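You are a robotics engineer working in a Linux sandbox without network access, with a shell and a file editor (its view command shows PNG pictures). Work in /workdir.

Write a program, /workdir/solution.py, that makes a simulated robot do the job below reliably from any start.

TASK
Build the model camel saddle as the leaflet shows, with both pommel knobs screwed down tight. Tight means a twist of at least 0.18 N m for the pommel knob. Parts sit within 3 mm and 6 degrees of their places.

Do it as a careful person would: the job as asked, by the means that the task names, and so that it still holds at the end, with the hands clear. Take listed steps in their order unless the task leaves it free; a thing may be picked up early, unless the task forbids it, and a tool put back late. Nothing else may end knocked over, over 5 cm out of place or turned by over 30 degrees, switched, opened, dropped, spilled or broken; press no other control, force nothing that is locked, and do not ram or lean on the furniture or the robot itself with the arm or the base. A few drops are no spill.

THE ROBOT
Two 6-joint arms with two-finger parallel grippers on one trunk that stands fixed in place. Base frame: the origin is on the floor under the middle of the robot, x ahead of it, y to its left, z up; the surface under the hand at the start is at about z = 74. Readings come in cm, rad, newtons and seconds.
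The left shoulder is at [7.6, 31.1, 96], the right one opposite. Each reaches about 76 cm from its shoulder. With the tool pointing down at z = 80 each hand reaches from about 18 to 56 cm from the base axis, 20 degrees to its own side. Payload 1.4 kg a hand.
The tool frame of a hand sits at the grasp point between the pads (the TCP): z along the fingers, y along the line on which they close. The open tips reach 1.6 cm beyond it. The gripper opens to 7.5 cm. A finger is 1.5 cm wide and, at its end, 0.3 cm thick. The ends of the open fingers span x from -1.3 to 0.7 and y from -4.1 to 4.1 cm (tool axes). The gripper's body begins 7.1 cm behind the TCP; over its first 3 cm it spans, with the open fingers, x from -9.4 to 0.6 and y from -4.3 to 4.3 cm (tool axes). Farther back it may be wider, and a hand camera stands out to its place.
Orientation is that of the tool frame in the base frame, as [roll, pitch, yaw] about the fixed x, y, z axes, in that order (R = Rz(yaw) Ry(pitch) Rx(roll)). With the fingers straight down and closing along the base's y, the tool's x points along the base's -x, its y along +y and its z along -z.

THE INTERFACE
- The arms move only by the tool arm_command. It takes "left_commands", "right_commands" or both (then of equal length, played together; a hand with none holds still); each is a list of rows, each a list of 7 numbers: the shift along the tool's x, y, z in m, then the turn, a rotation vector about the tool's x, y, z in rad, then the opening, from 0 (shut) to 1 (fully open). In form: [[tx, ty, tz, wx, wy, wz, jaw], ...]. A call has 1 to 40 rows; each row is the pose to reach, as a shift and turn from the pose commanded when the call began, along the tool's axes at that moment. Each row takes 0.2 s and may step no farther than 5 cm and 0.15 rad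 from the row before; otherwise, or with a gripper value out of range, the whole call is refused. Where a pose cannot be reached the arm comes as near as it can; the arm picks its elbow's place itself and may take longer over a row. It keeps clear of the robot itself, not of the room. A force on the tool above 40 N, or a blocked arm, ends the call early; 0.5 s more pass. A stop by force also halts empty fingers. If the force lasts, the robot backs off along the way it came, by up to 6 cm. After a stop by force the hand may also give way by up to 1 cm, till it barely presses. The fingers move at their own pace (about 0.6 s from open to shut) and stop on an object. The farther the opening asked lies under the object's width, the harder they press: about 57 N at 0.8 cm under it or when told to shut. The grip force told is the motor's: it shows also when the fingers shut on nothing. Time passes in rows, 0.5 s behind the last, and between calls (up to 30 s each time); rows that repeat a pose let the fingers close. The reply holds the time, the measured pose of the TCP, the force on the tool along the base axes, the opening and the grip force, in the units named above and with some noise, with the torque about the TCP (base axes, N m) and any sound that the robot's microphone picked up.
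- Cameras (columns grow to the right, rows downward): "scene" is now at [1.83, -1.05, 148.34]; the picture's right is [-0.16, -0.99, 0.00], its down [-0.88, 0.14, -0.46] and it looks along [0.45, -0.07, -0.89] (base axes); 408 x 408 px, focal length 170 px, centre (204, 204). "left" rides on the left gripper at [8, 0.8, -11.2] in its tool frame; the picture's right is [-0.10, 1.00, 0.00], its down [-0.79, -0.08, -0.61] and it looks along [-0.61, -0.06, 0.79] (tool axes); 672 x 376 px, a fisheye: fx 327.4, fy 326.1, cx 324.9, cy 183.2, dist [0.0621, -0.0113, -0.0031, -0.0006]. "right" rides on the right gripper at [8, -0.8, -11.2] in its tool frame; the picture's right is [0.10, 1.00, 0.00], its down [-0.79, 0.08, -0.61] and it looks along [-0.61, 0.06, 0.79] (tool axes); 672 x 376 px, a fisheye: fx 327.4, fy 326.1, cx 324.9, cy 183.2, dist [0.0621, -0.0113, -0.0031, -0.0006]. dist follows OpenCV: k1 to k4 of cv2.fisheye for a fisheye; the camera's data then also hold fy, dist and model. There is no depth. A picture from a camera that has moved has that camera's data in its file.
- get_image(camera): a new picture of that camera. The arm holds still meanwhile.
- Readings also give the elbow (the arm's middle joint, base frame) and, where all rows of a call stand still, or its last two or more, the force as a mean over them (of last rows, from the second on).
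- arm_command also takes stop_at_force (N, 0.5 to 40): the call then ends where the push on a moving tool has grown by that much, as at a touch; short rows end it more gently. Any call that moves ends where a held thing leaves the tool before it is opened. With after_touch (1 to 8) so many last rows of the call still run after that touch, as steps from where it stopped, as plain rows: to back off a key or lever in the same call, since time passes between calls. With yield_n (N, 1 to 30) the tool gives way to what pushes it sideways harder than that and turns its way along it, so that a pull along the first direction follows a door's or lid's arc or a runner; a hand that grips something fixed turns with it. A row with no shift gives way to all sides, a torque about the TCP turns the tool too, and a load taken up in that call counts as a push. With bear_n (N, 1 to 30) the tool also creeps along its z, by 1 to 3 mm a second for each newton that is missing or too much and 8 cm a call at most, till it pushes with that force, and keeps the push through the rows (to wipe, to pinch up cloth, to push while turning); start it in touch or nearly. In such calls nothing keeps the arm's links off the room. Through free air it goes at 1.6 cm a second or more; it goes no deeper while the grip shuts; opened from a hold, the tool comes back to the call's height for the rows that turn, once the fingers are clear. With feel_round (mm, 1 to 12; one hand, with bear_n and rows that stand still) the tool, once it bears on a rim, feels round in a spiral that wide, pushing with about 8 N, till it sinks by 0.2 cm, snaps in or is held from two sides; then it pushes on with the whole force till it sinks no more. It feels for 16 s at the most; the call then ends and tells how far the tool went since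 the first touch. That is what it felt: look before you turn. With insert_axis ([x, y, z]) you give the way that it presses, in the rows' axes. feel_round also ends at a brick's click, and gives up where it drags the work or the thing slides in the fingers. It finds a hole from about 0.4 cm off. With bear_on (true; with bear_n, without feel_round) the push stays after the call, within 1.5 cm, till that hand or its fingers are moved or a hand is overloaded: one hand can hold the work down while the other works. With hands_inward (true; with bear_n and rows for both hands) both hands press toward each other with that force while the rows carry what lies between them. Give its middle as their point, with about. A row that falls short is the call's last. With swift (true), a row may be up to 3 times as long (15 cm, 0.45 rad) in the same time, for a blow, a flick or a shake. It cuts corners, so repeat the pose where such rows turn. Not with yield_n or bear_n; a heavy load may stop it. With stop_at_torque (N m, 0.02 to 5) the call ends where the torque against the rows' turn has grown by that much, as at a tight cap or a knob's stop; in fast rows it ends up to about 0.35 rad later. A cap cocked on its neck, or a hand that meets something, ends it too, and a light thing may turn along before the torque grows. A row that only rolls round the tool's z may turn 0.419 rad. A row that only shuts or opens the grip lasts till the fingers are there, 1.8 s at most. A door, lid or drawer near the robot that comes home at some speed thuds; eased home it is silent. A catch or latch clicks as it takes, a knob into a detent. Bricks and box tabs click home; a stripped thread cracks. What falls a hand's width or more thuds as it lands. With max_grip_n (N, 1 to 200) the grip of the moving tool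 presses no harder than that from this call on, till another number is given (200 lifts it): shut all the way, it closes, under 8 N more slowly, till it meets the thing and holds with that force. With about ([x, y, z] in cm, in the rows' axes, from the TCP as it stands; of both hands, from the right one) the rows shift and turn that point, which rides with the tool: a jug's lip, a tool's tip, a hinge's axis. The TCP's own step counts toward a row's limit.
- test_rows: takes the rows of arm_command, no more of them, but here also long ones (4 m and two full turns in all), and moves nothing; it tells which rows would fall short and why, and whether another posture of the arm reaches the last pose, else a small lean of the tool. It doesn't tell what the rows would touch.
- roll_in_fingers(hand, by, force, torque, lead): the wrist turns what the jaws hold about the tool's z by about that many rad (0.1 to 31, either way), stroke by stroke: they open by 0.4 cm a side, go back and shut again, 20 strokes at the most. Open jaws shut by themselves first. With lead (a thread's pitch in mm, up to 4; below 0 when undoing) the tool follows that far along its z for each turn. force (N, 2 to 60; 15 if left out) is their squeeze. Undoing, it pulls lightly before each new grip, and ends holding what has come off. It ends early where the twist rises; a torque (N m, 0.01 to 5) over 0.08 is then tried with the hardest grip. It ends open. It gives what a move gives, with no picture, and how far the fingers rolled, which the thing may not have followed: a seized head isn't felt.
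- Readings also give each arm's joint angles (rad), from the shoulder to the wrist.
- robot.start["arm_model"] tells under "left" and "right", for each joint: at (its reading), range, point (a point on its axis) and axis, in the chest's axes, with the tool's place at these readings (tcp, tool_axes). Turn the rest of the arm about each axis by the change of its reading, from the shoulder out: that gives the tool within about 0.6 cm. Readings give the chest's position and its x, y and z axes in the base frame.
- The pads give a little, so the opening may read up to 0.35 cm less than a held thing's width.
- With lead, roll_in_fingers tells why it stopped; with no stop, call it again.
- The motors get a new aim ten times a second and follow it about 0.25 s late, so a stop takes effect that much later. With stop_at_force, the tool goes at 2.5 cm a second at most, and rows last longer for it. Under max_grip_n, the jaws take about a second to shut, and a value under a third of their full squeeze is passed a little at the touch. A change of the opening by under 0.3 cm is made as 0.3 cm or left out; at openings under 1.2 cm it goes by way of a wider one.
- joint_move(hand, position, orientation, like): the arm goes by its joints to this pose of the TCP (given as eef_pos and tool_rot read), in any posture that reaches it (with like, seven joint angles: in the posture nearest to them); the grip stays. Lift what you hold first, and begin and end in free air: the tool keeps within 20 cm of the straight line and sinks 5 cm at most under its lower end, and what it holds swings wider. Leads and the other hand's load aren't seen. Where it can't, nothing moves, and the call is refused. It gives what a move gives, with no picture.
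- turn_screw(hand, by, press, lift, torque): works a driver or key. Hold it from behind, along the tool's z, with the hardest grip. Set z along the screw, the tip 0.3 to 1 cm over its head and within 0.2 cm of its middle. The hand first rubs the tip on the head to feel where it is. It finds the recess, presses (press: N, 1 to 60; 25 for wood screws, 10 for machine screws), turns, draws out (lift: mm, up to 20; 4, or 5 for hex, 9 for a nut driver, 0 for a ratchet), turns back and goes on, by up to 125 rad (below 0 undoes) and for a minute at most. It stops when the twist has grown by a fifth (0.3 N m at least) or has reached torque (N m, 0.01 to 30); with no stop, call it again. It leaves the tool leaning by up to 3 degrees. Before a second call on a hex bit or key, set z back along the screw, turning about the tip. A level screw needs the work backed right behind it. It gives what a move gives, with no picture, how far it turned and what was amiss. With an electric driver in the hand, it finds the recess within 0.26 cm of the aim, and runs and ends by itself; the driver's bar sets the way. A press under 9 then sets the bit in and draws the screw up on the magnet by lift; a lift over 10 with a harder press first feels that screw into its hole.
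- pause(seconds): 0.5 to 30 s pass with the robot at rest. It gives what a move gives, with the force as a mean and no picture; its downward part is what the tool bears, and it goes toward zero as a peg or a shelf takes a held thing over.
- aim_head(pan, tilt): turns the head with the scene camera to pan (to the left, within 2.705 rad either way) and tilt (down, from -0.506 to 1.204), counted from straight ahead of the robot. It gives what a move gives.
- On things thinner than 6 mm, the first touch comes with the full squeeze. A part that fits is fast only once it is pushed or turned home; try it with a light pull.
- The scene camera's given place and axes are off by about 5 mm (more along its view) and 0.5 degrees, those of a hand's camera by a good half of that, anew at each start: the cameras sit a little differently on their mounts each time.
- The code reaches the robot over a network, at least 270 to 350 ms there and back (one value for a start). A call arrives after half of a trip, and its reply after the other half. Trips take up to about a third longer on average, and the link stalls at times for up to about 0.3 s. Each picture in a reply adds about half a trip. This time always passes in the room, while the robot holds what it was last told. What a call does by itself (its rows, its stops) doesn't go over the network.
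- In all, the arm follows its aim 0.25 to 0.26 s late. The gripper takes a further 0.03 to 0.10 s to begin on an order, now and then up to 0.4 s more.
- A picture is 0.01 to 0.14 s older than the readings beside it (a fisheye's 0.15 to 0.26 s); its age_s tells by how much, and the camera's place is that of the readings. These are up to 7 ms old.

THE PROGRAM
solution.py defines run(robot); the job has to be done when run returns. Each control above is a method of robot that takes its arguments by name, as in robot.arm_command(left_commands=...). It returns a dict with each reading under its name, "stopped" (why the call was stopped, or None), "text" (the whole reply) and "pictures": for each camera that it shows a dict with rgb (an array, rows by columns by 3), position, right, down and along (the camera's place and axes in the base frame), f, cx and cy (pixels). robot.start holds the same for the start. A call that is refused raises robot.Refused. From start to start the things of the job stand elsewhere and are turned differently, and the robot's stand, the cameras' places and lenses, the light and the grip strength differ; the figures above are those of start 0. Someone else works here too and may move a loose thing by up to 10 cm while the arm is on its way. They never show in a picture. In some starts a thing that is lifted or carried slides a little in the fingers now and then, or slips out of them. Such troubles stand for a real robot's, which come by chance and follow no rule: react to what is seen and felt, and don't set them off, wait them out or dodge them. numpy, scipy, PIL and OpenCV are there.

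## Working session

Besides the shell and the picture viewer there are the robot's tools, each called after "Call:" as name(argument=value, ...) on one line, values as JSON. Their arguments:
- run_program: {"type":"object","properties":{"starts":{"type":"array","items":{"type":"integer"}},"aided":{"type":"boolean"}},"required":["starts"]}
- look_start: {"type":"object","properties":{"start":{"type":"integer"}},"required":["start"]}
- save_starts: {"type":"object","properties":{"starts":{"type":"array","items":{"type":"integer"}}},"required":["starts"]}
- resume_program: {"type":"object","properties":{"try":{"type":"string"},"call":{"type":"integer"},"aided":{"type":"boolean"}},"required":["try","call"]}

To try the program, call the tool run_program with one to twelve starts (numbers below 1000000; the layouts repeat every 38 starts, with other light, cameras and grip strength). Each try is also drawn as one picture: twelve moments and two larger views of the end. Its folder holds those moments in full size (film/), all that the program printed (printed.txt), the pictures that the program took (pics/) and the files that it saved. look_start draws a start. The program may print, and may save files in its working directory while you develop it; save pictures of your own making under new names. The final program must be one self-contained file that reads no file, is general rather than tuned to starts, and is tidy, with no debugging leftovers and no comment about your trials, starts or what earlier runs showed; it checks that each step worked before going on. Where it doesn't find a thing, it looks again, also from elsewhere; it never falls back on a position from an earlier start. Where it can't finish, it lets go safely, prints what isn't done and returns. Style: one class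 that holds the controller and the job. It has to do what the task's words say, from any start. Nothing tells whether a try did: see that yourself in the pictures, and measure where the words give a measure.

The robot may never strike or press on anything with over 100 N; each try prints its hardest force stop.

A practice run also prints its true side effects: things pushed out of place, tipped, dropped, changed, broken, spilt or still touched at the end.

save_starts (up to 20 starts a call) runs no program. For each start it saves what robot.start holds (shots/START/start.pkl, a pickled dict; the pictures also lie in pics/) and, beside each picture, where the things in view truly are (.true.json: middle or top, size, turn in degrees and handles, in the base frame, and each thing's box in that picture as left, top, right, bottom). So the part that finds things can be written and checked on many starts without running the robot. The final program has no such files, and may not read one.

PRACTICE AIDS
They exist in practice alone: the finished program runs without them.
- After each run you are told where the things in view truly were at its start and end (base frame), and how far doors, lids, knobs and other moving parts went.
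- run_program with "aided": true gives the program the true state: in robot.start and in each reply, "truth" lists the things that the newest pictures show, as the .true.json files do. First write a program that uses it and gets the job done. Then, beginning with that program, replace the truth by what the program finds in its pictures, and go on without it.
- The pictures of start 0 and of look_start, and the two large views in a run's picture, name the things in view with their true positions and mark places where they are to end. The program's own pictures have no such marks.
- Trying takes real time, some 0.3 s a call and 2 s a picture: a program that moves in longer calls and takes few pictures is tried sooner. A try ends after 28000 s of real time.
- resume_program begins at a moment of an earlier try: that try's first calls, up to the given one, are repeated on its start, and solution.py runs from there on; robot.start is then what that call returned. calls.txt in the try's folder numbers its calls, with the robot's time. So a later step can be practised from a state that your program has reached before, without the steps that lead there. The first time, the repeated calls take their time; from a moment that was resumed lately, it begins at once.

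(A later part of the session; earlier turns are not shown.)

```bash
cd /workdir && sed -n 1,156p src/7_job.py
```

```text
# ---------------------------------------------------------------- the job

# The tool's true pose differs from its reading by a shift and a turn in the axes before the last joint.
# Their sigmas: for a constant, for a slope along each joint and for a part that holds only nearby.
USUAL_JOINTS = np.array([0, 0.5, 1.6, 1.0, 0, 0])
ERROR_SIGMA = np.ravel([[0.35, 0.35, 0.55] + [rad(2.2)] * 3, [0.35, 0.7, 0.35] + [rad(0.7)] * 3]
                       + [[0.35] * 3 + [rad(0.7)] * 3] * 4
                       + [[0.15] * 3 + [rad(0.7)] * 3, [0.12] * 3 + [rad(0.25)] * 3])
BACKLASH = np.array([0.08] * 3 + [rad(0.15)] * 3)
FRICTION = rad([0.08, 0.42, 0.22, 0.32, 0.12, 0.12])
MOST_SAG = rad([0.8, 2.0, 1.7, 1.7, 1.2, 1.0])
PARKED = np.array([1.2, 0, 1.7, 1.2, 0, 0])
MIN_SLACK = 0.06
MIN_ROOM = 0.15
PICK_RISE = 3.2
GENTLE, FIRM = 8, 200
THREAD, LEAD, TIGHT, HOLD_DOWN = 0.62, 0.1, 0.26, 12
TRIES = [(0.25 * i, 0.2 * j, 0) for i, j in ((0, 0), (0, 0), (1, 0), (-1, 0), (0, 1), (0, -1),
                                             (1, 1), (-1, -1), (1, -1), (-1, 1), (2, 0), (-2, 0))]
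ASTRAY, SIGHT = 14.0, 52.0
MOST_TROUBLES = 8
DETOUR, HOPELESS = 2.2, 30.0
NO_PLAN = Record(cost=np.inf)
FOOTPRINT = box([0, 0, 10], [25, 15.2, 20])


def cost_of(option):
    return option.cost


def falls_of(thing):
    """The ways in which a thing may lie that has slipped out or has been lost more than once."""
    return thing.kind.falls if thing.searches > 2 and not thing.base else []


def play_of(thing):
    """How a thing may be shifted and turned from its believed pose: in its seat, or on the table."""
    if thing.base:
        return freedom(0.04, 0.04, 0, 0, 0, 0.004)
    level = freedom(1, 1, 0, 0, 0, 0.3 if thing.kind.round else 1 / 12)
    return adjoint(pose(R=thing.T[:3, :3].T)) @ level * thing.doubt


def regrip_cost(sort):
    """Lattices and arches stand on the table only on their narrow tenons."""
    return DETOUR * (3 if sort in (LATTICE, ARCH) else 1)


def apart(sites, site):
    """How far the frame's ends are, at most, from where they would be on another site."""
    return norm((sites - site)[..., :2, 3], axis=-1) + 12 * np.abs(sites[..., :2, 0] @ site[:2, 1])


class SaddleBuilder:
    """Moves the arms by what the cameras show and builds the saddle step by step."""

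    def __init__(self, robot):
        self.robot = robot
        self.random = np.random.default_rng(0)
        self.arms = [Record(name=name, side=side, jaw=1.0, load=None, hold=None, setbacks=0, calibrated=False,
                            errors=0 * ERROR_SIGMA, spread=np.diag(ERROR_SIGMA ** 2), seen_at=USUAL_JOINTS,
                            sag=np.zeros(6), lens=make_view(robot.start["pictures"][name]))
                     for name, side in (("left", 1), ("right", -1))]
        self.note(robot.start)
        for arm in self.arms:
            arm.aim, arm.mount = arm.read, inv(arm.read) @ arm.lens.T
        self.table = self.site = None
        self.troubles = 0
        self.things = []
        self.add(LEAFLET)
        self.frame = self.add(FRAME)
        for sort, content, places in RACKS:
            rack = self.add(sort)
            for local in places:
                self.add(content, rack, local)
        for sort in (SEAT, KNOB, KNOB, COLLAR, COLLAR):
            self.add(sort)

    # ------------------------------------------------------------ readings and plain moves

    def note(self, reply):
        for arm in self.arms:
            R = Rotation.from_euler("xyz", reply[arm.name + "_tool_rot"]).as_matrix()
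            arm.read = pose(reply[arm.name + "_eef_pos"], R)
            arm.width = reply[arm.name + "_width"]
        return reply

    def error_terms(self, arm, joints):
        nearness = np.exp(-(norm(joints - arm.seen_at, axis=-1, keepdims=True) / 0.6) ** 2)
        return np.concatenate([np.ones_like(nearness), joints - USUAL_JOINTS, nearness], -1)

    def error_at(self, arm, read):
        """The true pose of the tool in the axes of its reading, for one or many readings."""
        joints = joints_of(arm.side, read)
        error = self.error_terms(arm, joints) @ arm.errors.reshape(-1, 6)
        roll = poses_of(0, joints[..., 5:] * UP)
        return roll @ poses_of(error[..., :3], error[..., 3:]) @ np.swapaxes(roll, -1, -2)

    def tool(self, arm):
        return arm.read @ self.error_at(arm, arm.read)

    def as_read(self, arm, T, rounds=3):
        """What the readings tell when the tool truly is at T."""
        read = T
        for _ in range(rounds):
            read = T @ inv(self.error_at(arm, read))
        return read

    def joints(self, arm, T=None, rounds=3):
        """The joints' readings now, or with the tool at T."""
        return joints_of(arm.side, arm.read if T is None else self.as_read(arm, T, rounds))

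    def send(self, arm, path, touch=False, **options):
        """Plays a path of joint readings. The command leads each joint by its sag and by its friction."""
        start = self.joints(arm)
        lead, commands = joints_of(arm.side, arm.aim) - start, []
        for before, joints in zip([start, start, *path], [start, *path]):
            lead = np.clip(lead + 4 * (joints - before), arm.sag - FRICTION, arm.sag + FRICTION)
            commands.append(tool_of(arm.side, joints + lead))
        for first in range(0, len(commands), 20):
            chunk = commands[first:first + 20]
            rows = [[*(untwist(inv(arm.aim) @ T) * [0.01, 0.01, 0.01, 1, 1, 1]), arm.jaw] for T in chunk]
            reply = self.note(self.robot.arm_command(**{arm.name + "_commands": rows}, **options))
            arm.aim = chunk[-1]
            if reply["stopped"] or "out of reach" in reply["text"]:
                arm.aim, arm.sag = arm.read, np.zeros(6)
                raise RuntimeError(f"the arm was stopped: {reply['stopped'] or 'a pose is out of reach'}")
        if not touch:
            lead += path[-1] - self.joints(arm)
            arm.sag = np.clip(np.clip(arm.sag, lead - FRICTION, lead + FRICTION), -MOST_SAG, MOST_SAG)
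        return reply

    def glide(self, arm, T, step=1.5, touch=False):
        """One straight move of the tool to T, with time to settle."""
        goal = self.as_read(arm, T)
        distance, angle = gap(arm.read, goal)
        count = int(max(distance / step, angle / 0.09)) + 1
        poses = np.array([between(arm.read, goal, min(i / count, 1)) for i in range(1, count + 4)])
        return self.send(arm, joints_of(arm.side, poses), touch)

    def move(self, arm, T, step=1.5):
        """A straight move through free air, repeated where it falls short."""
        for _ in range(3):
            self.glide(arm, T, step)
            distance, angle = gap(self.tool(arm), T)
            if not 0.6 < distance + 6 * angle < 3:
                break
        if distance + 6 * angle > 1.2:
            raise RuntimeError("the hand does not get to its place")

    def set_jaw(self, arm, width, squeeze=FIRM):
        arm.jaw = float(np.clip(width / FULL_OPENING, 0, 1))
        self.send(arm, [self.joints(arm)] * (2 if squeeze == FIRM else 8), touch=True, max_grip_n=squeeze)

    # ------------------------------------------------------------ what is where
```

```bash
cd /workdir && sed -n 498,1222p src/7_job.py
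```

```text
        raise RuntimeError("not found: " + ", ".join(thing.kind.name for thing in missing))

    # ------------------------------------------------------------ planning

    def reach_cost(self, arm, tools, rise, least=MIN_SLACK):
        """For tool poses with a straight way up by `rise`: 0 with joints to spare, infinite out of reach."""
        low, high = (self.as_read(arm, raised(tools, height), 1) for height in (-0.3, rise))
        joints = joints_of(arm.side, high)
        spare = np.minimum(slack(joints), slack(joints_of(arm.side, low)))
        x, z = (low[..., axis, :3] @ HAND_MARKS.T + low[..., axis, 3:] for axis in (0, 2))
        spare *= np.maximum(x - BEAM_FRONT, z - BEAM_TOP).min(-1) > 0.85
        costs = 20 * np.maximum(0.33 - spare, 0) ** 2 + 30 * np.maximum(0.12 - spare, 0) + 0.1 * np.abs(joints[..., 5])
        behind_beam = (x[..., 0] < BEAM_FRONT - 2) & (low[..., 2, 3] < BEAM_TOP)
        return np.where(spare > least, costs + behind_beam, np.inf)

    def best_turn(self, arm, sort, tools, costs, rise, cloud, limit=np.inf, least=MIN_ROOM):
        """Adds the cost of narrow room to that of the tool poses: (the lowest cost under the limit, its index)."""
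        best = (np.inf, None)
        for i in np.argsort(costs):
            room, cost = 1.5, costs[i]
            for height in np.linspace(0, rise, int(rise / 2) + 2):
                if cost < limit:
                    tool = raised(tools[i], height)
                    room = clearance(links_of(arm.side, joints_of(arm.side, tool))[0], tool, sort.hand, cloud, room)
                    cost = costs[i] + (1.5 - room) ** 2 + 8 * max(0.55 - room, 0) if room > least else np.inf
            if cost < limit:
                best, limit = (cost, i), cost
        return best

    def reach_costs(self, arm, sort, source, target, turns=slice(None)):
        """For one or many poses, by grasp: its own cost, and by turn those of taking and of giving."""
        fitting = any(np.allclose(target[..., 2, 3] - TABLE, slot[2, 3], atol=0.1) for slot in sort.slots)
        costs = self.turning_cost(arm, target)[..., None] if fitting and sort is KNOB else sort.costs
        rise = sort.rise if fitting else 2.5
        chosen = slice(costs.shape[-1]), turns
        takes = source[..., None, None, :, :] @ sort.takes[chosen]
        first = self.reach_cost(arm, takes, PICK_RISE)
        first[sort.round & (np.abs(takes[..., 2, 1]) > 0.15)] = np.inf
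        second = self.reach_cost(arm, target[..., None, None, :, :] @ sort.gives[chosen], rise)
        if fitting:
            second += sort.awkward[chosen]
        return Record(own=costs, first=first, second=second, rise=rise, least=costs + first.min(-1) + second.min(-1))

    def rough_cost(self, sort, source, target):
        """By reach alone, for one or many poses: how hard it is to take a thing from source to target."""
        turns = slice(None, None, 2 if sort.round else 1)
        return np.min([self.reach_costs(arm, sort, source, target, turns).least.min(-1) for arm in self.arms], 0)

    def plan(self, thing, source, target):
        """The best arm and grasp to take a thing from source to target; NO_PLAN if there is none."""
        sort, cloud = thing.kind, self.cloud(self.group(thing))
        here, there = (cloud[norm(cloud[:, :2] - T[:2, 3], axis=1) < 38] for T in (source, target))
        best = NO_PLAN
        for arm in self.arms:
            reach = self.reach_costs(arm, sort, source, target)
            chance = self.random.random(len(reach.own)) * max(self.troubles - 1, 0)
            for i in () if arm.load else np.argsort(reach.least + chance):
                takes, gives, cost = sort.takes[i], sort.gives[i], reach.own[i] + chance[i]
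                if reach.least[i] + chance[i] >= best.cost:
                    break
                first, j = self.best_turn(arm, sort, source @ takes, reach.first[i], PICK_RISE, here, best.cost - cost)
                if j is not None:
                    cost += first
                    limit = best.cost - cost
                    second, k = self.best_turn(arm, sort, target @ gives, reach.second[i], reach.rise, there, limit)
                    if k is not None:
                        best = Record(cost=cost + second, arm=arm, thing=thing, take=takes[j], hold=gives[j],
                                      target=target @ gives[k] @ inv(gives[j]))
        return best

    def routes(self, start, goal, count):
        """Corner lists from start to goal: the straight way, then ever longer detours, mostly upward."""
        routes = []
        for size in np.linspace(0.1, 1, count):
            corners = [end + size * (self.random.normal(0, 0.22, 6) + [0, -0.6 * self.random.random(), 0, 0, 0, 0])
                       for end in (start, goal)]
            if self.random.random() < 0.4:
                corners = [np.mean(corners, 0)]
            routes.append([start, *np.clip(corners, LOWEST + [0.1, 0.1, 0.5, 0.1, 0.1, 0.1], HIGHEST - 0.1), goal])
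        routes.sort(key=lambda route: norm(np.diff(route, axis=0) * [2, 2, 2, 1, 1, 0.5], axis=1).sum())
        return [[start, goal]] + routes

    def room(self, arm, joints, hand, cloud, enough):
        """The tool's place at these readings, and the arm's distance from the cloud."""
        links, R = links_of(arm.side, joints)
        read = pose(links[2] + R @ HAND, R)
        tool = read @ self.error_at(arm, read)
        return tool[:3, 3], clearance(links, tool, hand, cloud, enough)

    def room_now(self, arm):
        return self.room(arm, self.joints(arm), self.hand(arm), self.cloud([arm.load]), 5)[1]

    def travel(self, arm, goal):
        """Takes the arm to the joint angles by a way that keeps clear of everything known."""
        other = self.arms[arm.side > 0]
        start, hand = self.joints(arm), self.hand(arm)
        cloud = np.vstack([self.cloud([arm.load]), arm_cloud(other.side, self.joints(other), self.hand(other))])
        ends = [self.room(arm, joints, hand, cloud, 5) for joints in (start, goal)]
        if ends[1][1] < 0 or slack(goal) < 0:
            raise RuntimeError("the hand's goal is blocked or out of reach")

        def free(joints, margin):
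            place, room = self.room(arm, joints, hand, cloud, margin)
            return room >= min(margin, *(least - 0.2 + 0.05 * margin * norm(place - end) for end, least in ends))

        for margin, count in ((5, 100), (2.5, 100), (1.2, 600)):
            for corners in self.routes(start, goal, count):
                if all(free(joints, margin) for joints in corners[1:-1]):
                    samples = self.random.permutation(joint_path(arm.side, corners, 1.5, 0.1))
                    if all(free(joints, margin) for joints in samples):
                        return self.send(arm, joint_path(arm.side, corners, 3, 0.1) + [goal, goal])
        raise RuntimeError("there is no free way for the arm")

    def parked(self, arm):
        return norm(self.joints(arm) - PARKED * [arm.side, 1, 1, 1, 1, 1]) < 0.2

    def park(self, arm):
        if not self.parked(arm):
            self.travel(arm, PARKED * [arm.side, 1, 1, 1, 1, 1])

    def stand_for(self, arm, thing, goal):
        """Joint angles near the tool pose `goal` at which the hand is clear of all and sees the thing well."""
        hand, cloud = self.hand(arm), self.cloud([arm.load])
        marks = np.vstack([apply(part.T, part.kind.form.cloud) for part in self.group(self.root(thing))])
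        marks = self.random.choice(marks, 150) + self.random.normal(0, 0.5, (150, 3))
        enough = 1.0 if self.root(thing).kind.round else 0.5
        arm.lens.blind = hidden_by_hand(arm.lens, arm.mount, arm.width)
        axes, stands = rz(heading(goal)), []
        for back, aside, up in product((-3, 0, 3, 6, 9), (-7, 0, 7), (0, 2, 4, 6)):
            tool = pose(axes @ [back, aside, up]) @ goal
            joints, camera = self.joints(arm, tool), tool @ arm.mount
            if slack(joints) > 0.03:
                screens = [(BEAM_SHADE, np.eye(4))] + [(form, tool @ T) for form, T in self.held(arm)]
                shown = usable(arm.lens, project(arm.lens, apply(inv(camera), marks)))
                shown &= (first_hit(camera[:3, 3], marks, screens) > 1) & (unit(camera[:3, 3] - marks)[:, 2] < 0.975)
                merit = self.room(arm, joints, hand, cloud, 4)[1] + 2.5 * min(shown.mean() / enough, 1)
                stands.append((merit + 0.1 * up - 0.12 * abs(back - 3) - 0.07 * abs(aside), joints))
        if not stands:
            raise RuntimeError(f"the {thing.kind.name} is out of reach")
        return max(stands, key=lambda stand: stand[0])[1]

    def approach(self, arm, thing, goal):
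        """Brings the hand to goal(), near the thing, after a look at it from a safe distance."""
        self.park(self.arms[arm.side > 0])
        self.travel(arm, self.stand_for(arm, thing, goal()))
        for other in self.standing():
            other.doubt = max(other.doubt, 0.3)
        view = self.look(arm, thing, 2.5, strict=True)
        seen = self.root(thing).seen
        for other in self.standing():
            if other.seen is False:
                self.spot(view, other, ASTRAY)
        if arm.load:
            self.measure_hold(view)
        if falls_of(thing):
            self.check_rest(view, thing)
        self.travel(arm, self.joints(arm, goal()))
        return self.look(arm, thing, 1.5, strict=not seen)

    # ------------------------------------------------------------ handling

    def come_down(self, arm, thing, goal, heights, within, lever=0.0):
        """Goes down by steps over goal(), which follows the thing as it is seen.

        Joints that keep their direction lag steadily, so each step makes up for the miss of the last.
        At the end the point `lever` under the tool is within about the given distance of its line.
        Tells whether the way down was free.
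        """
        for i, height in enumerate([*heights, *[heights[-1]] * 6]):
            self.glide(arm, raised(goal(), height), 0.5)
            if (self.tool(arm) - goal())[2, 3] > height + 0.8:
                return False
            view = self.look(arm, thing)
            if arm.load and i < len(heights):
                self.measure_hold(view)
            point = goal()[:3, 3] + (height - lever) * UP
            miss = apply(self.tool(arm) @ inv(raised(goal(), height)), point) - point
            more = i + 1 - len(heights)
            if more >= 0 and norm(miss * [1, 1, 0.4]) + 4 * gap(self.tool(arm), goal())[1] < within + 0.02 * more:
                break
        return True

    def reach_round(self, arm, thing, take):
        """Brings the open fingers round a thing, with the tool at `take` in its axes."""
        self.set_jaw(arm, thing.kind.opening)
        self.approach(arm, thing, lambda: raised(thing.T @ take, PICK_RISE))
        if not self.come_down(arm, thing, lambda: thing.T @ take, (PICK_RISE - 0.7, 1.2, 0.4, 0), 0.15):
            raise RuntimeError(f"the fingers do not get down round the {thing.kind.name}")

    def shut_on(self, arm, thing, lean=0.0):
        """Fingers that lean to the thing press gently, so that they do not tip what it stands in."""
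        self.set_jaw(arm, 0, GENTLE if lean else FIRM)
        if not -0.4 < arm.width - thing.kind.width < 0.4 + 2 * lean:
            thing.misses += 1
            if thing.base is self.frame and thing.misses > 1:
                self.note_fall(thing)
            elif thing is not arm.load:
                self.root(thing).lost = ASTRAY
            raise RuntimeError(f"the fingers missed the {thing.kind.name}")
        thing.misses = 0

    def pick(self, plan, slot=None, errand=None):
        """Lifts a thing, which is then to be fitted in the slot, or to be stood at the pose `errand`."""
        arm, thing, lean = plan.arm, plan.thing, round(gap(plan.take, plan.hold)[1], 2)
        self.reach_round(arm, thing, plan.take)
        self.shut_on(arm, thing, lean)
        slip = untwist(inv(plan.take) @ inv(thing.T) @ self.tool(arm)) * [1, 0, 1, 0, 1, thing.kind is ARCH]
        thing.home = thing.base or thing.home
        arm.load, arm.slot, arm.errand, thing.base = thing, slot, errand, None
        arm.hold = arm.taken = arm.gripped = inv(plan.hold @ twist(slip))
        arm.grade, arm.lean, arm.setbacks = 1.6, lean, 0
        self.move(arm, raised(self.tool(arm), PICK_RISE), 0.7)
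        if lean:
            self.shut_on(arm, thing)
        self.measure_hold(self.hand_view(arm))

    def let_go(self, arm, T, base=None, rise=PICK_RISE):
        """Leaves the load at the pose T, in its base or else on the table."""
        thing = arm.load
        self.shift(thing, T)
        arm.load, thing.base, thing.home, thing.doubt = None, base, None, 0.6
        self.set_jaw(arm, thing.kind.opening)
        self.move(arm, raised(self.tool(arm), rise))

    def set_down(self, arm, target):
        """Stands the load on the table."""
        thing = arm.load
        self.travel(arm, self.joints(arm, raised(target @ inv(arm.hold), 2.5)))
        view = self.hand_view(arm)
        self.match(view, self.standing(), 1.5)
        self.measure_hold(view)
        if depth_in(thing.kind.form.hull, apply(inv(target), self.cloud([thing]))).max() > -0.8:
            arm.setbacks += 1
            raise RuntimeError(f"the place for the {thing.kind.name} is taken")
        self.move(arm, raised(target @ inv(arm.hold), 0.8))
        self.glide(arm, raised(target @ inv(arm.hold), -0.4), 0.25, touch=True)
        self.let_go(arm, target)
        self.look(arm, thing, 1.5)

    def insert(self, arm, base, local):
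        """Fits the load at the pose `local` in the axes of `base`."""
        thing, sort, root = arm.load, arm.load.kind, self.root(base)
        aside = np.zeros(3)

        def goal():
            return base.T @ local @ pose(aside) @ inv(arm.hold)

        def lower(height, step):
            """Goes down and tells how high above its seat the load has stayed."""
            self.glide(arm, raised(goal(), height), step, touch=True)
            self.measure_hold(self.look(arm, base))
            return (self.tool(arm) @ arm.hold - base.T @ local)[2, 3]

        def enters():
            if sort is KNOB:
                self.glide(arm, raised(goal(), THREAD - 0.4), 0.15, touch=True)
                return (self.tool(arm) - goal())[2, 3] < THREAD + 0.3 or self.thread_holds(arm, base)
            return lower(sort.entry - 1.3, 0.2) < sort.entry - 0.6 and any(lower(-0.6, 0.3) < 0.45 for _ in range(2))

        def sticks():
            """Rises for a new try. If the base comes along, the load is in it after all, and both are put back."""
            low = self.tool(arm)
            self.move(arm, raised(low, sort.rise + (goal() - low)[2, 3]), 0.7)
            self.match(self.hand_view(arm), [root], 1.5)
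            stuck = root.seen is False and root.found.share < 0.22
            if stuck:
                self.glide(arm, raised(low, -0.5), 0.4, touch=True)
< truncated lines 268-429 >
...crews down the knob, gripped with the tool at `take`, till a fresh grip finds it tight at once."""
        idle, total, torque = [0.0, 0.03, 0.06], 0.0, 0.0
        while total < 2 * THREAD / LEAD * 2 * np.pi:
            was_tight = torque >= TIGHT
            angle, torque = self.stroke(arm, knob.T @ take, knob.T[:3, 3], idle, torque > 0.08)
            total += max(angle, 0.5)
            knob.T[2, 3] = max(knob.T[2, 3] - angle * LEAD / (2 * np.pi), self.frame.T[2, 3] + KNOB_SEAT)
            knob.tight = was_tight and torque >= TIGHT and angle < 0.45
            self.glide(arm, raised(self.tool(arm), -0.1), touch=True)
            if knob.tight:
                self.draw_clear(arm)
            self.set_jaw(arm, KNOB.opening)
            if knob.tight:
                return self.move(arm, raised(self.tool(arm), PICK_RISE))
            take = pose(R=rz(heading(inv(knob.T) @ self.tool(arm) @ pose(R=DOWN)))) @ UPRIGHT
            back = wrap(self.widest_sweep(arm, knob.T @ take)[0] - np.pi + 0.5) + np.pi - 0.5
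            turns = np.linspace(0, back, int(abs(back) / 0.09) + 2)
            self.send(arm, self.joints(arm, knob.T @ poses_of(0, turns[:, None] * UP) @ take))
            take = pose(R=rz(back)) @ take
            self.look(arm, knob, 1.0)
            self.come_down(arm, knob, lambda: knob.T @ take, (0,), 0.15)
            self.shut_on(arm, knob)
        raise RuntimeError("the knob does not get tight")

    def draw_clear(self, arm):
        """Draws the saddle outward, by the gripped knob, if it has crept up to the robot's beam."""
        nearest = min(apply(part.T, part.kind.form.hull.corners)[:, 0].min() for part in self.group(self.frame)[1:])
        if nearest < BEAM_FRONT + 1:
            before = self.tool(arm)
            self.glide(arm, pose([4, 0, 0]) @ before, 0.3, touch=True)
            self.shift(self.frame, pose((self.tool(arm) - before)[:3, 3] * [1, 1, 0]) @ self.frame.T)
            self.frame.doubt = 1.0

    def screw_on(self, knob):
        """Takes up the work on a knob that is on its stud but not yet tight."""
        take = UPRIGHT
        arm = max(self.arms, key=lambda arm: self.sweeps(arm, knob.T @ take)[1].max())
        take = pose(R=rz(self.widest_sweep(arm, knob.T @ take)[0])) @ take
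        self.reach_round(arm, knob, take)
        self.shut_on(arm, knob)
        self.screw(arm, knob, take)

    # ------------------------------------------------------------ the frame's place

    def free_slots(self, sort):
        taken = [thing.T for thing in self.group(self.frame) if thing.kind is sort]
        return [slot for slot in sort.slots if all(norm((self.frame.T @ slot - T)[:3, 3]) > 3 for T in taken)]

    def loose(self, sort):
        return [thing for thing in self.things if thing.kind is sort and self.root(thing) is not self.frame]

    @contextmanager
    def in_thought(self):
        """Things that are rearranged within are put back afterwards."""
        saved = [(thing.T, thing.base) for thing in self.things]
        yield
        for thing, (T, base) in zip(self.things, saved):
            thing.T, thing.base = T, base

    def ways(self, sort):
        """For each loose part and free slot: the plan to bring it straight there, and its cost or a detour's."""
        for thing in self.loose(sort):
            for slot in self.free_slots(sort):
                target = self.frame.T @ slot
                plan = self.plan(thing, thing.T, target)
                cost = plan.cost
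                if cost > regrip_cost(sort):
                    ends = [min(self.plan(thing, T, T).cost, HOPELESS) for T in (thing.T, target)]
                    cost = min(cost, regrip_cost(sort) + ends[0] / 2 + ends[1])
                yield Record(cost=min(cost, 2 * HOPELESS), thing=thing, slot=slot, plan=plan)

    def best_way(self, sort):
        """The way to bring a part after which the other one of its sort follows best; `total` is the cost of both."""
        best = None
        for way in sorted(self.ways(sort), key=cost_of):
            if not best or way.cost + 0.3 < best.total:
                with self.in_thought():
                    way.thing.T, way.thing.base = self.frame.T @ way.slot, self.frame
                    way.total = way.cost + min((other.cost for other in self.ways(sort)), default=0)
                if not best or way.total < best.total - 0.1:
                    best = way
        return best

    def room_at(self, sites, thing):
        """How far a thing is from the saddle on each of the sites."""
        cloud = apply(thing.T, thing.kind.form.cloud[::3])
        return np.array([-depth_in(FOOTPRINT, apply(inv(site), cloud)).max() for site in sites])

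    def movable(self):
        return [thing for thing in self.standing() if thing.kind in STEPS]

    def moves_to_site(self):
        """The plans that clear small parts off the site and stand the frame there, played through in thought."""
        plans = []
        if apart(self.site, self.frame.T) > 2.5:
            for thing in [thing for thing in self.movable() if self.room_at([self.site], thing)[0] < 2] + [self.frame]:
                spots = [self.site] if thing is self.frame else islice(self.free_spots(thing, thing.T[:3, 3]), 10)
                plans.append(min((self.plan(thing, thing.T, spot) for spot in spots), key=cost_of, default=NO_PLAN))
                if plans[-1] is not NO_PLAN:
                    self.shift(thing, plans[-1].target)
        return plans

    def rehearse(self, site, enough):
        """The cost of the whole job with the frame at the site, added up till it is `enough`."""
        self.site = site
        with self.in_thought():
            total = sum(DETOUR + plan.cost / 2 for plan in self.moves_to_site())
            for sort in STEPS:
                if total < enough:
                    total += self.best_way(sort).total
                    for thing, slot in zip(self.loose(sort), self.free_slots(sort)):
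                        thing.T, thing.base = self.frame.T @ slot, self.frame
        return total

    def sites(self):
        """Places for the frame, unlike each other, those first that promise most by reach and room."""
        sites = np.array([pose([x, y, TABLE], rz(rad(angle))) for x in np.arange(29, 58, 2.5)
                          for y in range(-27, 28, 3) for angle in range(0, 180, 15)])
        corners = sites[:, None, :3, :3] @ FOOTPRINT.corners[..., None] + sites[:, None, :3, 3:]
        sites = sites[(depth_in(self.table, corners[..., 0]).min(1) > 1) & (corners[..., 0, 0].min(1) > BEAM_FRONT + 3)]
        costs = np.zeros(len(sites))
        for thing in self.things:
            if thing is not self.frame and not thing.base:
                rooms, clearing = self.room_at(sites, thing), 2 * DETOUR if thing.kind in STEPS else np.inf
                costs += np.where(rooms > 2, 0.25 * np.maximum(7 - rooms, 0), clearing)
        sites, costs = sites[costs < np.inf], costs[costs < np.inf]
        costs += self.rough_cost(FRAME, self.frame.T, sites) / 2
        for sort in STEPS:
            things, slots = self.loose(sort), self.free_slots(sort)
            table = np.zeros((len(things), len(slots), len(sites)))
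            for j, slot in enumerate(slots):
                regrip = np.minimum(regrip_cost(sort) + self.rough_cost(sort, sites @ slot, sites @ slot), HOPELESS)
                for i, thing in enumerate(things):
                    table[i, j] = np.minimum(self.rough_cost(sort, thing.T, sites @ slot), regrip)
            costs += np.minimum(table.trace(), table[::-1].trace())
        while np.isfinite(costs).any():
            site = sites[costs.argmin()]
            yield site
            costs[apart(sites, site) < 4.5] = np.inf

    def choose_site(self):
        """Settles where the saddle is built: where the frame stands, or where the arms reach it better."""
        best, least = self.frame.T, self.rehearse(self.frame.T, np.inf)
        for i, site in enumerate(islice(self.sites(), 40)):
            if i >= 12 and least < HOPELESS:
                break
            cost = self.rehearse(site, least)
            if cost < least:
                best, least = site, cost
        self.site = best

    # ------------------------------------------------------------ the job

    def detour(self, thing, target, least):
        """The best plan to stand a part on a handier spot on its way to the target, if both legs cost under `least`."""
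        best, spots = NO_PLAN, np.array(list(self.free_spots(thing, thing.T[:3, 3])))
        if len(spots):
            extra = regrip_cost(thing.kind) - DETOUR / 2 + norm((spots - thing.T)[:, :2, 3], axis=1) / 80
            rough = extra + self.rough_cost(thing.kind, thing.T, spots) / 2 + self.rough_cost(thing.kind, spots, target)
            for i in np.argsort(rough):
                if rough[i] < least:
                    plan = self.plan(thing, thing.T, spots[i])
                    cost = extra[i] + plan.cost / 2 + self.plan(thing, spots[i], target).cost
                    if cost < least:
                        best, least = plan, cost
        return best

    def stand_up(self, thing):
        """Picks up a round part that has fallen over: to stand it up, or else to lay it so that this can follow."""
        spots = list(islice(self.free_spots(thing, thing.T[:3, 3]), 0, None, 3))

        def upright(source):
            return min((self.plan(thing, source, spot) for spot in spots), key=cost_of, default=NO_PLAN)

        plan = upright(thing.T)
        if plan is NO_PLAN:
            rest = thing.kind.falls[int(thing.T[2, 2] < -0.9)]
            sides = [spot @ quarter @ rest for spot in spots for quarter in thing.kind.turns[::4]]
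            plans = [plan for plan in (self.plan(thing, thing.T, side) for side in sides) if plan is not NO_PLAN]
            plans.sort(key=lambda plan: plan.cost + self.rough_cost(thing.kind, plan.target, np.array(spots)).min())
            plan = min(plans[:8], key=lambda plan: plan.cost + upright(plan.target).cost, default=NO_PLAN)
        if plan is NO_PLAN:
            raise RuntimeError(f"no arm can stand the {thing.kind.name} up")
        self.pick(plan, errand=plan.target)

    def draw_out(self, seat):
        """Draws a seat that lies too near the robot to be gripped outward, with one finger in one of its holes."""
        tools, cloud = seat.T @ HOOKS, self.cloud([seat])
        options = [(*self.best_turn(arm, SEAT, tools, self.reach_cost(arm, tools, PICK_RISE), PICK_RISE, cloud), arm)
                   for arm in self.arms]
        _, index, arm = min(options, key=lambda option: option[0])
        if index is None:
            raise RuntimeError("no finger gets to the seat")
        self.reach_round(arm, seat, HOOKS[index])
        seat.lost = ASTRAY
        self.set_jaw(arm, 3)
        self.glide(arm, pose([3.5, 0, 0]) @ self.tool(arm), 0.3, touch=True)
        self.retreat(arm)

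    def fetch(self, sort):
        """Picks up the next part, to fit it or to stand it on a handier spot first."""
        for thing in self.loose(sort):
            if thing.T[2, 2] < 0.9:
                return self.stand_up(thing)
        way = self.best_way(sort)
        if way.cost < way.plan.cost:
            plan = self.detour(way.thing, self.frame.T @ way.slot, way.plan.cost)
            if plan is not NO_PLAN:
                return self.pick(plan, errand=plan.target)
        if way.plan is NO_PLAN:
            raise RuntimeError(f"no arm can bring the {sort.name}")
        return self.pick(way.plan, slot=way.slot)

    def undone(self):
        """What is still to do, in the leaflet's order."""
        return ([f"fit the {sort.name}" for sort in STEPS for _ in self.free_slots(sort)]
                + ["tighten the knob" for part in self.group(self.frame) if part.kind is KNOB and not part.tight])

    def work(self):
        """Does whatever comes next."""
        if self.missing():
            return self.survey()
        for arm in self.arms:
            if arm.load:
                return self.deliver(arm)
        for seat in self.loose(SEAT):
            if seat.T[0, 3] < BEAM_FRONT + 8 and self.plan(seat, seat.T, seat.T) is NO_PLAN:
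                return self.draw_out(seat)
        fitted = self.group(self.frame)[1:]
        for part in fitted:
            if part.kind is KNOB and not part.tight:
                return self.screw_on(part)
        if not fitted:
            if self.site is None:
                self.choose_site()
            with self.in_thought():
                plans = self.moves_to_site()
            if NO_PLAN in plans:
                self.site = None
                raise RuntimeError("the frame cannot be brought to its site")
            if plans:
                return self.pick(plans[0], errand=plans[0].target)
        return self.fetch(next(sort for sort in STEPS if self.free_slots(sort)))

    def retreat(self, arm):
        """After a trouble: notes if the load has slipped out, lets go of all but a load, and rises clear."""
        thing = arm.load
        arm.setbacks += 1
        if thing and arm.width < thing.kind.width - 0.6:
            self.follow_loads()
            arm.load = None
            if thing.home:
                thing.base, thing.T = thing.home, thing.home.T @ thing.local
            else:
                self.note_fall(thing)
        if not arm.load and arm.jaw == 0 and arm.width > 0.3:
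            self.set_jaw(arm, arm.width + 2.4)
        for _ in range(4):
            goal = raised(self.tool(arm), 2.5)
            if self.room_now(arm) >= 5 or slack(self.joints(arm, goal)) < 0:
                break
            self.glide(arm, goal, 0.7)

    def attempt(self, action, *arguments):
        """Tells whether the action went well; if not, the arms draw back."""
        try:
            action(*arguments)
            return True
        except (RuntimeError, self.robot.Refused) as trouble:
            print("trouble:", trouble)
            self.troubles += 1
        if action != self.retreat:
            self.note(self.robot.pause(seconds=1))
            for arm in self.arms:
                self.attempt(self.retreat, arm)
        return False

    def build(self):
        fewest = len(self.undone())
        for _ in range(120):
            if not self.undone() or self.troubles > MOST_TROUBLES:
                break
            self.attempt(self.work)
            if len(self.undone()) < fewest:
                fewest, self.troubles = len(self.undone()), 0
        for arm in self.arms:
            for action in (self.put_away, self.put_away, self.put_away, self.lay_down):
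                if arm.load:
                    self.attempt(action, arm)
            for _ in range(3):
                self.attempt(self.park, arm)
        undone = ", ".join(self.undone())
        print("not done: " + undone if undone else "The saddle is built and both knobs are tight.")


def run(robot):
    SaddleBuilder(robot).build()
```

```bash
cd /workdir && sed -n 764,926p src/7_job.py
```

```text
                self.glide(arm, raised(low, -0.5), 0.4, touch=True)
            return stuck

        if sort is KNOB:
            local = local @ pose(R=rz(self.widest_sweep(arm, goal())[0]))
        heights = sort.entry + np.array([1.8, 1.1, 0.65, 0.3])
        for aside in TRIES:
            self.measure_hold(self.approach(arm, base, lambda: raised(goal(), sort.rise)))
            if self.come_down(arm, base, goal, heights, 0.13, inv(arm.hold)[2, 3]) and enters() or sticks():
                break
        else:
            arm.setbacks += 2
            raise RuntimeError(f"the {sort.name} does not go in")
        if sort is KNOB:
            arm.load, thing.base, thing.T = None, self.frame, raised(base.T @ local, THREAD)
            return self.screw(arm, thing, inv(arm.hold))
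        thing.local = local
        self.let_go(arm, base.T @ local, root, PICK_RISE + 1)
        self.check_seat(self.look(arm, base), thing)

    def check_seat(self, view, thing):
        """A part that stands proud of its seat counts as loose again."""
        span = freedom(0.03, 0.03, 0.5, 0, 0, 0)
        fit = fit_one(view, thing.kind.form, thing.T, span, self.bodies([thing]), (12, 6, 3, 2))
        self.last_fit = fit
        if fit.share > 0.4 and (fit.poses[0] - thing.T)[2, 3] > 0.45:
            thing.T, thing.base = fit.poses[0], None
            raise RuntimeError(f"the {thing.kind.name} is not seated")

    def post_under(self, T):
        arches = [part for part in self.group(self.frame) if part.kind is ARCH]
        return min(arches, key=lambda arch: norm((arch.T - T)[:2, 3]))

    def reach_with_load(self, arm, target, rise):
        """The load's pose for the best way to bring it, as it is held, to the target; None if there is no way."""
        sort = arm.load.kind
        cloud = self.cloud([arm.load])
        tools = target @ sort.turns @ inv(arm.taken)
        give = self.best_turn(arm, sort, tools, self.reach_cost(arm, tools, rise, 0.02), rise, cloud, least=0.0)[1]
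        return None if give is None else target @ sort.turns[give]

    def deliver(self, arm):
        """Fits the load in its slot, or else in the other. Where that is not wanted or not possible, puts it away."""
        sort = arm.load.kind
        slots = [] if arm.errand is not None else sorted(self.free_slots(sort), key=lambda slot: slot is not arm.slot)
        if sort is KNOB:
            slots = [slot for slot in slots if self.sweeps(arm, self.frame.T @ slot @ UPRIGHT)[1].max() > 0.7]
        options = (self.reach_with_load(arm, self.frame.T @ slot, sort.rise) for slot in slots)
        target = next((target for target in options if target is not None), None)
        if target is None or arm.setbacks > 2:
            self.troubles += arm.errand is None
            return self.put_away(arm)
        base = self.post_under(target) if sort.round else self.frame
        local = inv(base.T) @ target
        if sort.round:
            local = pose(local[2, 3] * UP, rz(heading(local)))
        self.insert(arm, base, local)

    def free_spots(self, thing, near, room=4.0):
        """Poses on the table with room round the thing, those nearest to a point first."""
        cloud, hull = self.cloud(self.group(thing)), thing.kind.form.hull
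        if self.site is not None and thing is not self.frame:
            cloud = np.vstack([cloud, apply(self.site, FRAME.form.cloud)])
        spots = [pose(spot, rz(angle)) for spot in table_grid(4, (24, 54), (-44, 45))
                 for angle in ((0,) if thing.kind.round else rad([0, 45, 90, 135]))]
        for spot in sorted(spots, key=lambda T: norm(T[:3, 3] - near)):
            on_table = depth_in(self.table, apply(spot, hull.corners)).min() > 2
            if on_table and depth_in(hull, apply(inv(spot), cloud)).max() < -room:
                yield spot

    def put_away(self, arm):
        """Puts the load back in its rack, or stands it on the table: where its errand says, or else nearby."""
        thing = arm.load
        if thing.home and arm.errand is None:
            rack, local = thing.home, thing.local
            target = self.reach_with_load(arm, rack.T @ local, PICK_RISE)
            return self.insert(arm, rack, local if target is None else inv(rack.T) @ target)
        wanted = [] if arm.errand is None or arm.setbacks > 1 else [arm.errand]
        near = (thing.T if arm.errand is None else arm.errand)[:3, 3]
        for spot in chain(wanted, self.free_spots(thing, near), self.free_spots(thing, near, 1.5)):
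            target = self.reach_with_load(arm, spot, 2.5)
            if target is not None:
                return self.set_down(arm, target)
        raise RuntimeError(f"there is no room to put the {thing.kind.name} down")

    def lay_down(self, arm):
        """The last resort for a load: lowers it onto whatever is under it and lets go."""
        for _ in range(8):
            self.glide(arm, raised(self.tool(arm), min(0.3 - self.room_now(arm), 0)), 0.7, touch=True)
        self.let_go(arm, self.tool(arm) @ arm.hold)

    # ------------------------------------------------------------ screwing

    def sweeps(self, arm, T):
        """For turns of the tool from T about the upright through it: how far it could then go on clockwise."""
        turns = -np.arange(64) * np.pi / 32
        place = [*T[:2, 3], TABLE + KNOB_SEAT + UPRIGHT[2, 3]]
        tools = pose(place) @ poses_of(0, turns[:, None] * UP) @ pose(R=T[:3, :3])
        cloud = self.cloud([arm.load, *self.group(self.frame)])
        joints = self.joints(arm, tools)
        free = np.isfinite(self.reach_cost(arm, tools, KNOB.rise, 0.0)) & (slack(joints) > MIN_SLACK)
        free[free] = [self.room(arm, angles, KNOB.hand, cloud, 2)[1] > 1 for angles in joints[free]]
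        return turns, np.array([np.argmin(np.roll(free, -i)) - 1 for i in range(64)]) * np.pi / 32

    def widest_sweep(self, arm, T):
        turns, lengths = self.sweeps(arm, T)
        if lengths.max() < 0.6:
            raise RuntimeError("the hand has no room to turn the knob")
        return turns[lengths.argmax()], lengths.max()

    def thread_holds(self, arm, post):
        """Tells by a light, short pull whether the knob has taken the thread: post and collar then come along."""
        before = self.tool(arm)
        for height in (0.8, 1.1):
            if (self.tool(arm) - before)[2, 3] < 0.55:
                self.glide(arm, raised(before, height), 0.2, touch=True)
        view, rise = self.hand_view(arm), (self.tool(arm) - before)[2, 3]
        parts = [part for part in self.group(self.frame) if norm((part.T - post.T)[:2, 3]) < 2]
        span = freedom(0.05, 0.05, 0.1, 0, 0, 0)

        def fitted(height):
            movers = [(part.kind.form, raised(part.T, height), adjoint(inv(part.T) @ post.T) @ span) for part in parts]
            return fit_edges(view, movers, 0 * span, self.bodies(parts), (4, 3, 2))

        stayed, lifted = fitted(0), fitted(rise)
        self.last_fit = (stayed, lifted, rise)
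        holds = lifted.share > stayed.share + 0.03
        if holds:
            self.glide(arm, raised(before, -0.3), 0.2, touch=True)
        return holds

    def turning_cost(self, arm, T):
        """For one or many poses of a knob on its stud: how short the strokes there would be."""
        free = np.isfinite(self.reach_cost(arm, T[..., None, :, :] @ KNOB.gives[0], PICK_RISE)).sum(-1)
        return np.where(free >= 5, 0.25 * (10 - free), np.inf)

    def stroke(self, arm, start, axis, idle, careful):
        """Turns the gripped knob clockwise about the point `axis` till it is tight or the wrist can go no farther.

        The hand presses down, so that the frame does not turn along. `idle` collects the torques of the free thread.
        Returns the angle turned and the twist reached.
        """
        length = self.sweeps(arm, start)[1][0]
        angle = torque = force = press = 0.0
        while angle < length and torque < TIGHT:
            if careful or torque > 0.08:
                step, press = 0.1, np.clip(press + 0.4 * (force < HOLD_DOWN), 1.8, 3.4)
            else:
                step, press = 0.4, 0.8
            angles = np.minimum(angle + step * np.array([0, 0.2, 0.4, 0.6, 0.8, 1, 1, 1]), length)
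            path = pose(axis - press * UP) @ poses_of(0, -angles[:, None] * UP) @ pose(-axis) @ start
            reply = self.send(arm, self.joints(arm, path), touch=True)
            force, readings = reply[arm.name + "_contact_force"][2], [reply[arm.name + "_torque"][2]]
            usual = np.median(idle[:60])
            if readings[0] - usual > 0.05:
                readings += [self.robot.pause(seconds=0.5)[arm.name + "_torque"][2] for _ in range(3)]
            angle, torque = angles[-1], np.mean(readings) - usual
            careful &= angle < 0.5
            idle.append(readings[0])
        return angle, torque

    def screw(self, arm, knob, take):
        """Screws down the knob, gripped with the tool at `take`, till a fresh grip finds it tight at once."""
```

```bash
cd /workdir && cat tmp/replay.py; cat tmp/brief.sh; bash tmp/brief.sh 039_start627 170 | tail -40
```

```text
exec(open('/workdir/tmp/dev.py').read())
import copy
START=pickle.load(open('/workdir/shots/0/start.pkl','rb'))
class Fake:
    class Refused(Exception): pass
    start=START
class Re(SaddleBuilder):
    def picture(s,c): return viewof(s.file)
def restore(e,table):
    s=Re(Fake());s.file=e['file'];s.table=table
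    s.things=[Record(**dict(t,tag=object(),kind=KIND[t['kind']])) for t in e['things']]
    for t in s.things: t.base=None if t.base is None else s.things[t.base]
    for a,d in zip(s.arms,e['arms']):
        vars(a).update(d);a.load=None if a.load is None else s.things[a.load]
    s.frame=next(t for t in s.things if t.kind is FRAME)
    return s,s.arms[e['cam']=='right']
def table_of(P):
    e=[p for p in P if p['cam']=='scene'][0];v=viewof(e['file'])
    v.blind=hidden_by_robot(v,[(s,np.array([1.2*s,0,1.7,1.2,0,0])) for s in (1,-1)]);return find_table(v)
def cases(folders,every=1):
    for d in folders:
        L,P=pics(d);tab=table_of(P);M={e['n'] for e in L if e['what']=='match'}
        for e in [e for e in P if e['n'] in M and e['cam']!='scene'][::every]: yield d,e,tab,L
def target(s,arm):
    tool=s.tool(arm)[:3,3]
    return min(s.standing(),key=lambda t:min(norm(apply(p.T,p.kind.form.cloud)-tool,axis=1).min() for p in s.group(t)))
def main(folders,out,every):
    R=[];rng=np.random.default_rng(0)
    for d,e,tab,L in cases(folders,every):
        for neg in (0,1):
            s,arm=restore(e,tab)
            if not s.standing(): continue
            t=target(s,arm);T0=t.T;v=s.hand_view(arm);C=v.T;t0=time.time()
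            near=norm((t.T-s.tool(arm))[:2,3])<12
            if neg:
                if not near or t.kind is FRAME and len(s.group(t))>1: continue
                s.shift(t,pose(rz(rng.uniform(0,7))@[rng.uniform(4,9),0,0])@t.T@pose(R=rz(rng.normal(0,.2))))
            s.match(v,s.standing(),*ARGS)
            if t.seen is False: t.doubt=1.;s.match(v,[t],*ARGS)
            R.append(dict(d=d,n=e['n'],neg=neg,near=near,kind=t.kind.name+str(len(s.group(t))),seen=t.seen,share=t.found.share,worst=t.found.worst,amount=t.found.amount,
                          moved=norm((t.T-T0)[:3,3]),cam=six(inv(C)@v.T),time=time.time()-t0,others=[(o.kind.name,o.found.share,o.found.worst,o.seen) for o in s.standing() if o is not t and o.seen is not None]))
    pickle.dump(R,open(out,'wb'))
ARGS=(2.5,) if 'search' in SaddleBuilder.match.__code__.co_varnames[:5] else ()
if __name__=='__main__':
    F=sorted(glob.glob('runs/'+sys.argv[1]));main(F,sys.argv[2],int(sys.argv[3]))
# brief notes of a run: picks, troubles, retries
grep -v "  match\|  hold \|^\[[0-9]*\]  down [0-4]\|picked w\|  stroke\|  seat 0.[5-9]\|SET DOWN\|surveyed\|None moved 99\|truth frame" runs/$1/notes.txt | cut -c1-${2:-130}
[12] calib l [-0.09  0.09  0.2 ] err [-0.1  0.  -0.2 -0.2 -3.1 -1.9]
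[22] calib r [-0.03 -0.02  0.42] err [ 0.5  0.9 -0.2 -1.5  1.1 -0.7]
[43] PICK l frame [42.  6.] at [0. 6.] pitch 0 yaw 180 cost 1.2
[71] PICK r side lattice [ 45. -22.] at [ 1.5 -0. ] pitch 0 yaw 180 cost 0.2
[135] INSERT tries 2 true-believed [-0.03 -0.   -0.07] yaw -0.1 tilt 1/0.1
[135] PICK r side lattice [ 50. -20.] at [ 1.5 -0. ] pitch 10 yaw 180 cost 0.4
[177] PICK l arch [39. 36.] at [0. 0.] pitch 0 yaw 0 cost 0.2
[218] PICK l arch [39. 30.] at [0. 0.] pitch 15 yaw 180 cost 0.5
[260] PICK r seat [ 30. -20.] at [-3.  0.] pitch 10 yaw 0 cost 1.2
[282] TROUBLE send:1002 < send:2128 < glide:1014 < move:1019 < pick:1584 < pick:2169 < fetch:2012
[290] found seat [ 30.8 -20. ] None moved 0.5 err 1.0
[290] PICK r seat [ 31. -20.] at [-3.  0.] pitch 10 yaw 0 cost 1.1
[296] TROUBLE look:1188 < approach:1530 < reach_round:1558 < pick:1577 < pick:2169 < fetch:2012
[304] found seat [ 22.4 -18. ] None moved 8.0 err 1.0
[304] PICK r seat [ 22. -18.] at [1. 0.] pitch 10 yaw 0 cost 2.6
[309] TROUBLE send:1002 < send:2128 < travel:1483 < approach:1529 < reach_round:1558 < pick:1577 < pick:2169 < fetch:2009
[314] PICK r seat [ 22. -18.] at [4. 0.] pitch 0 yaw 0 cost 3.5
[340] PICK r seat [ 32. -24.] at [-3.  0.] pitch 10 yaw 0 cost 1.8
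[381] PICK l collar [23. 33.] at [0. 0.] pitch 0 yaw 68 cost 1.0
[425] TROUBLE fetch:2011
[428] TROUBLE fetch:2011
[429] TROUBLE fetch:2011
[430] TROUBLE fetch:2011
[431] TROUBLE fetch:2011
[432] TROUBLE fetch:2011
[433] TROUBLE fetch:2011
[434] TROUBLE fetch:2011
[435] TROUBLE fetch:2011
```

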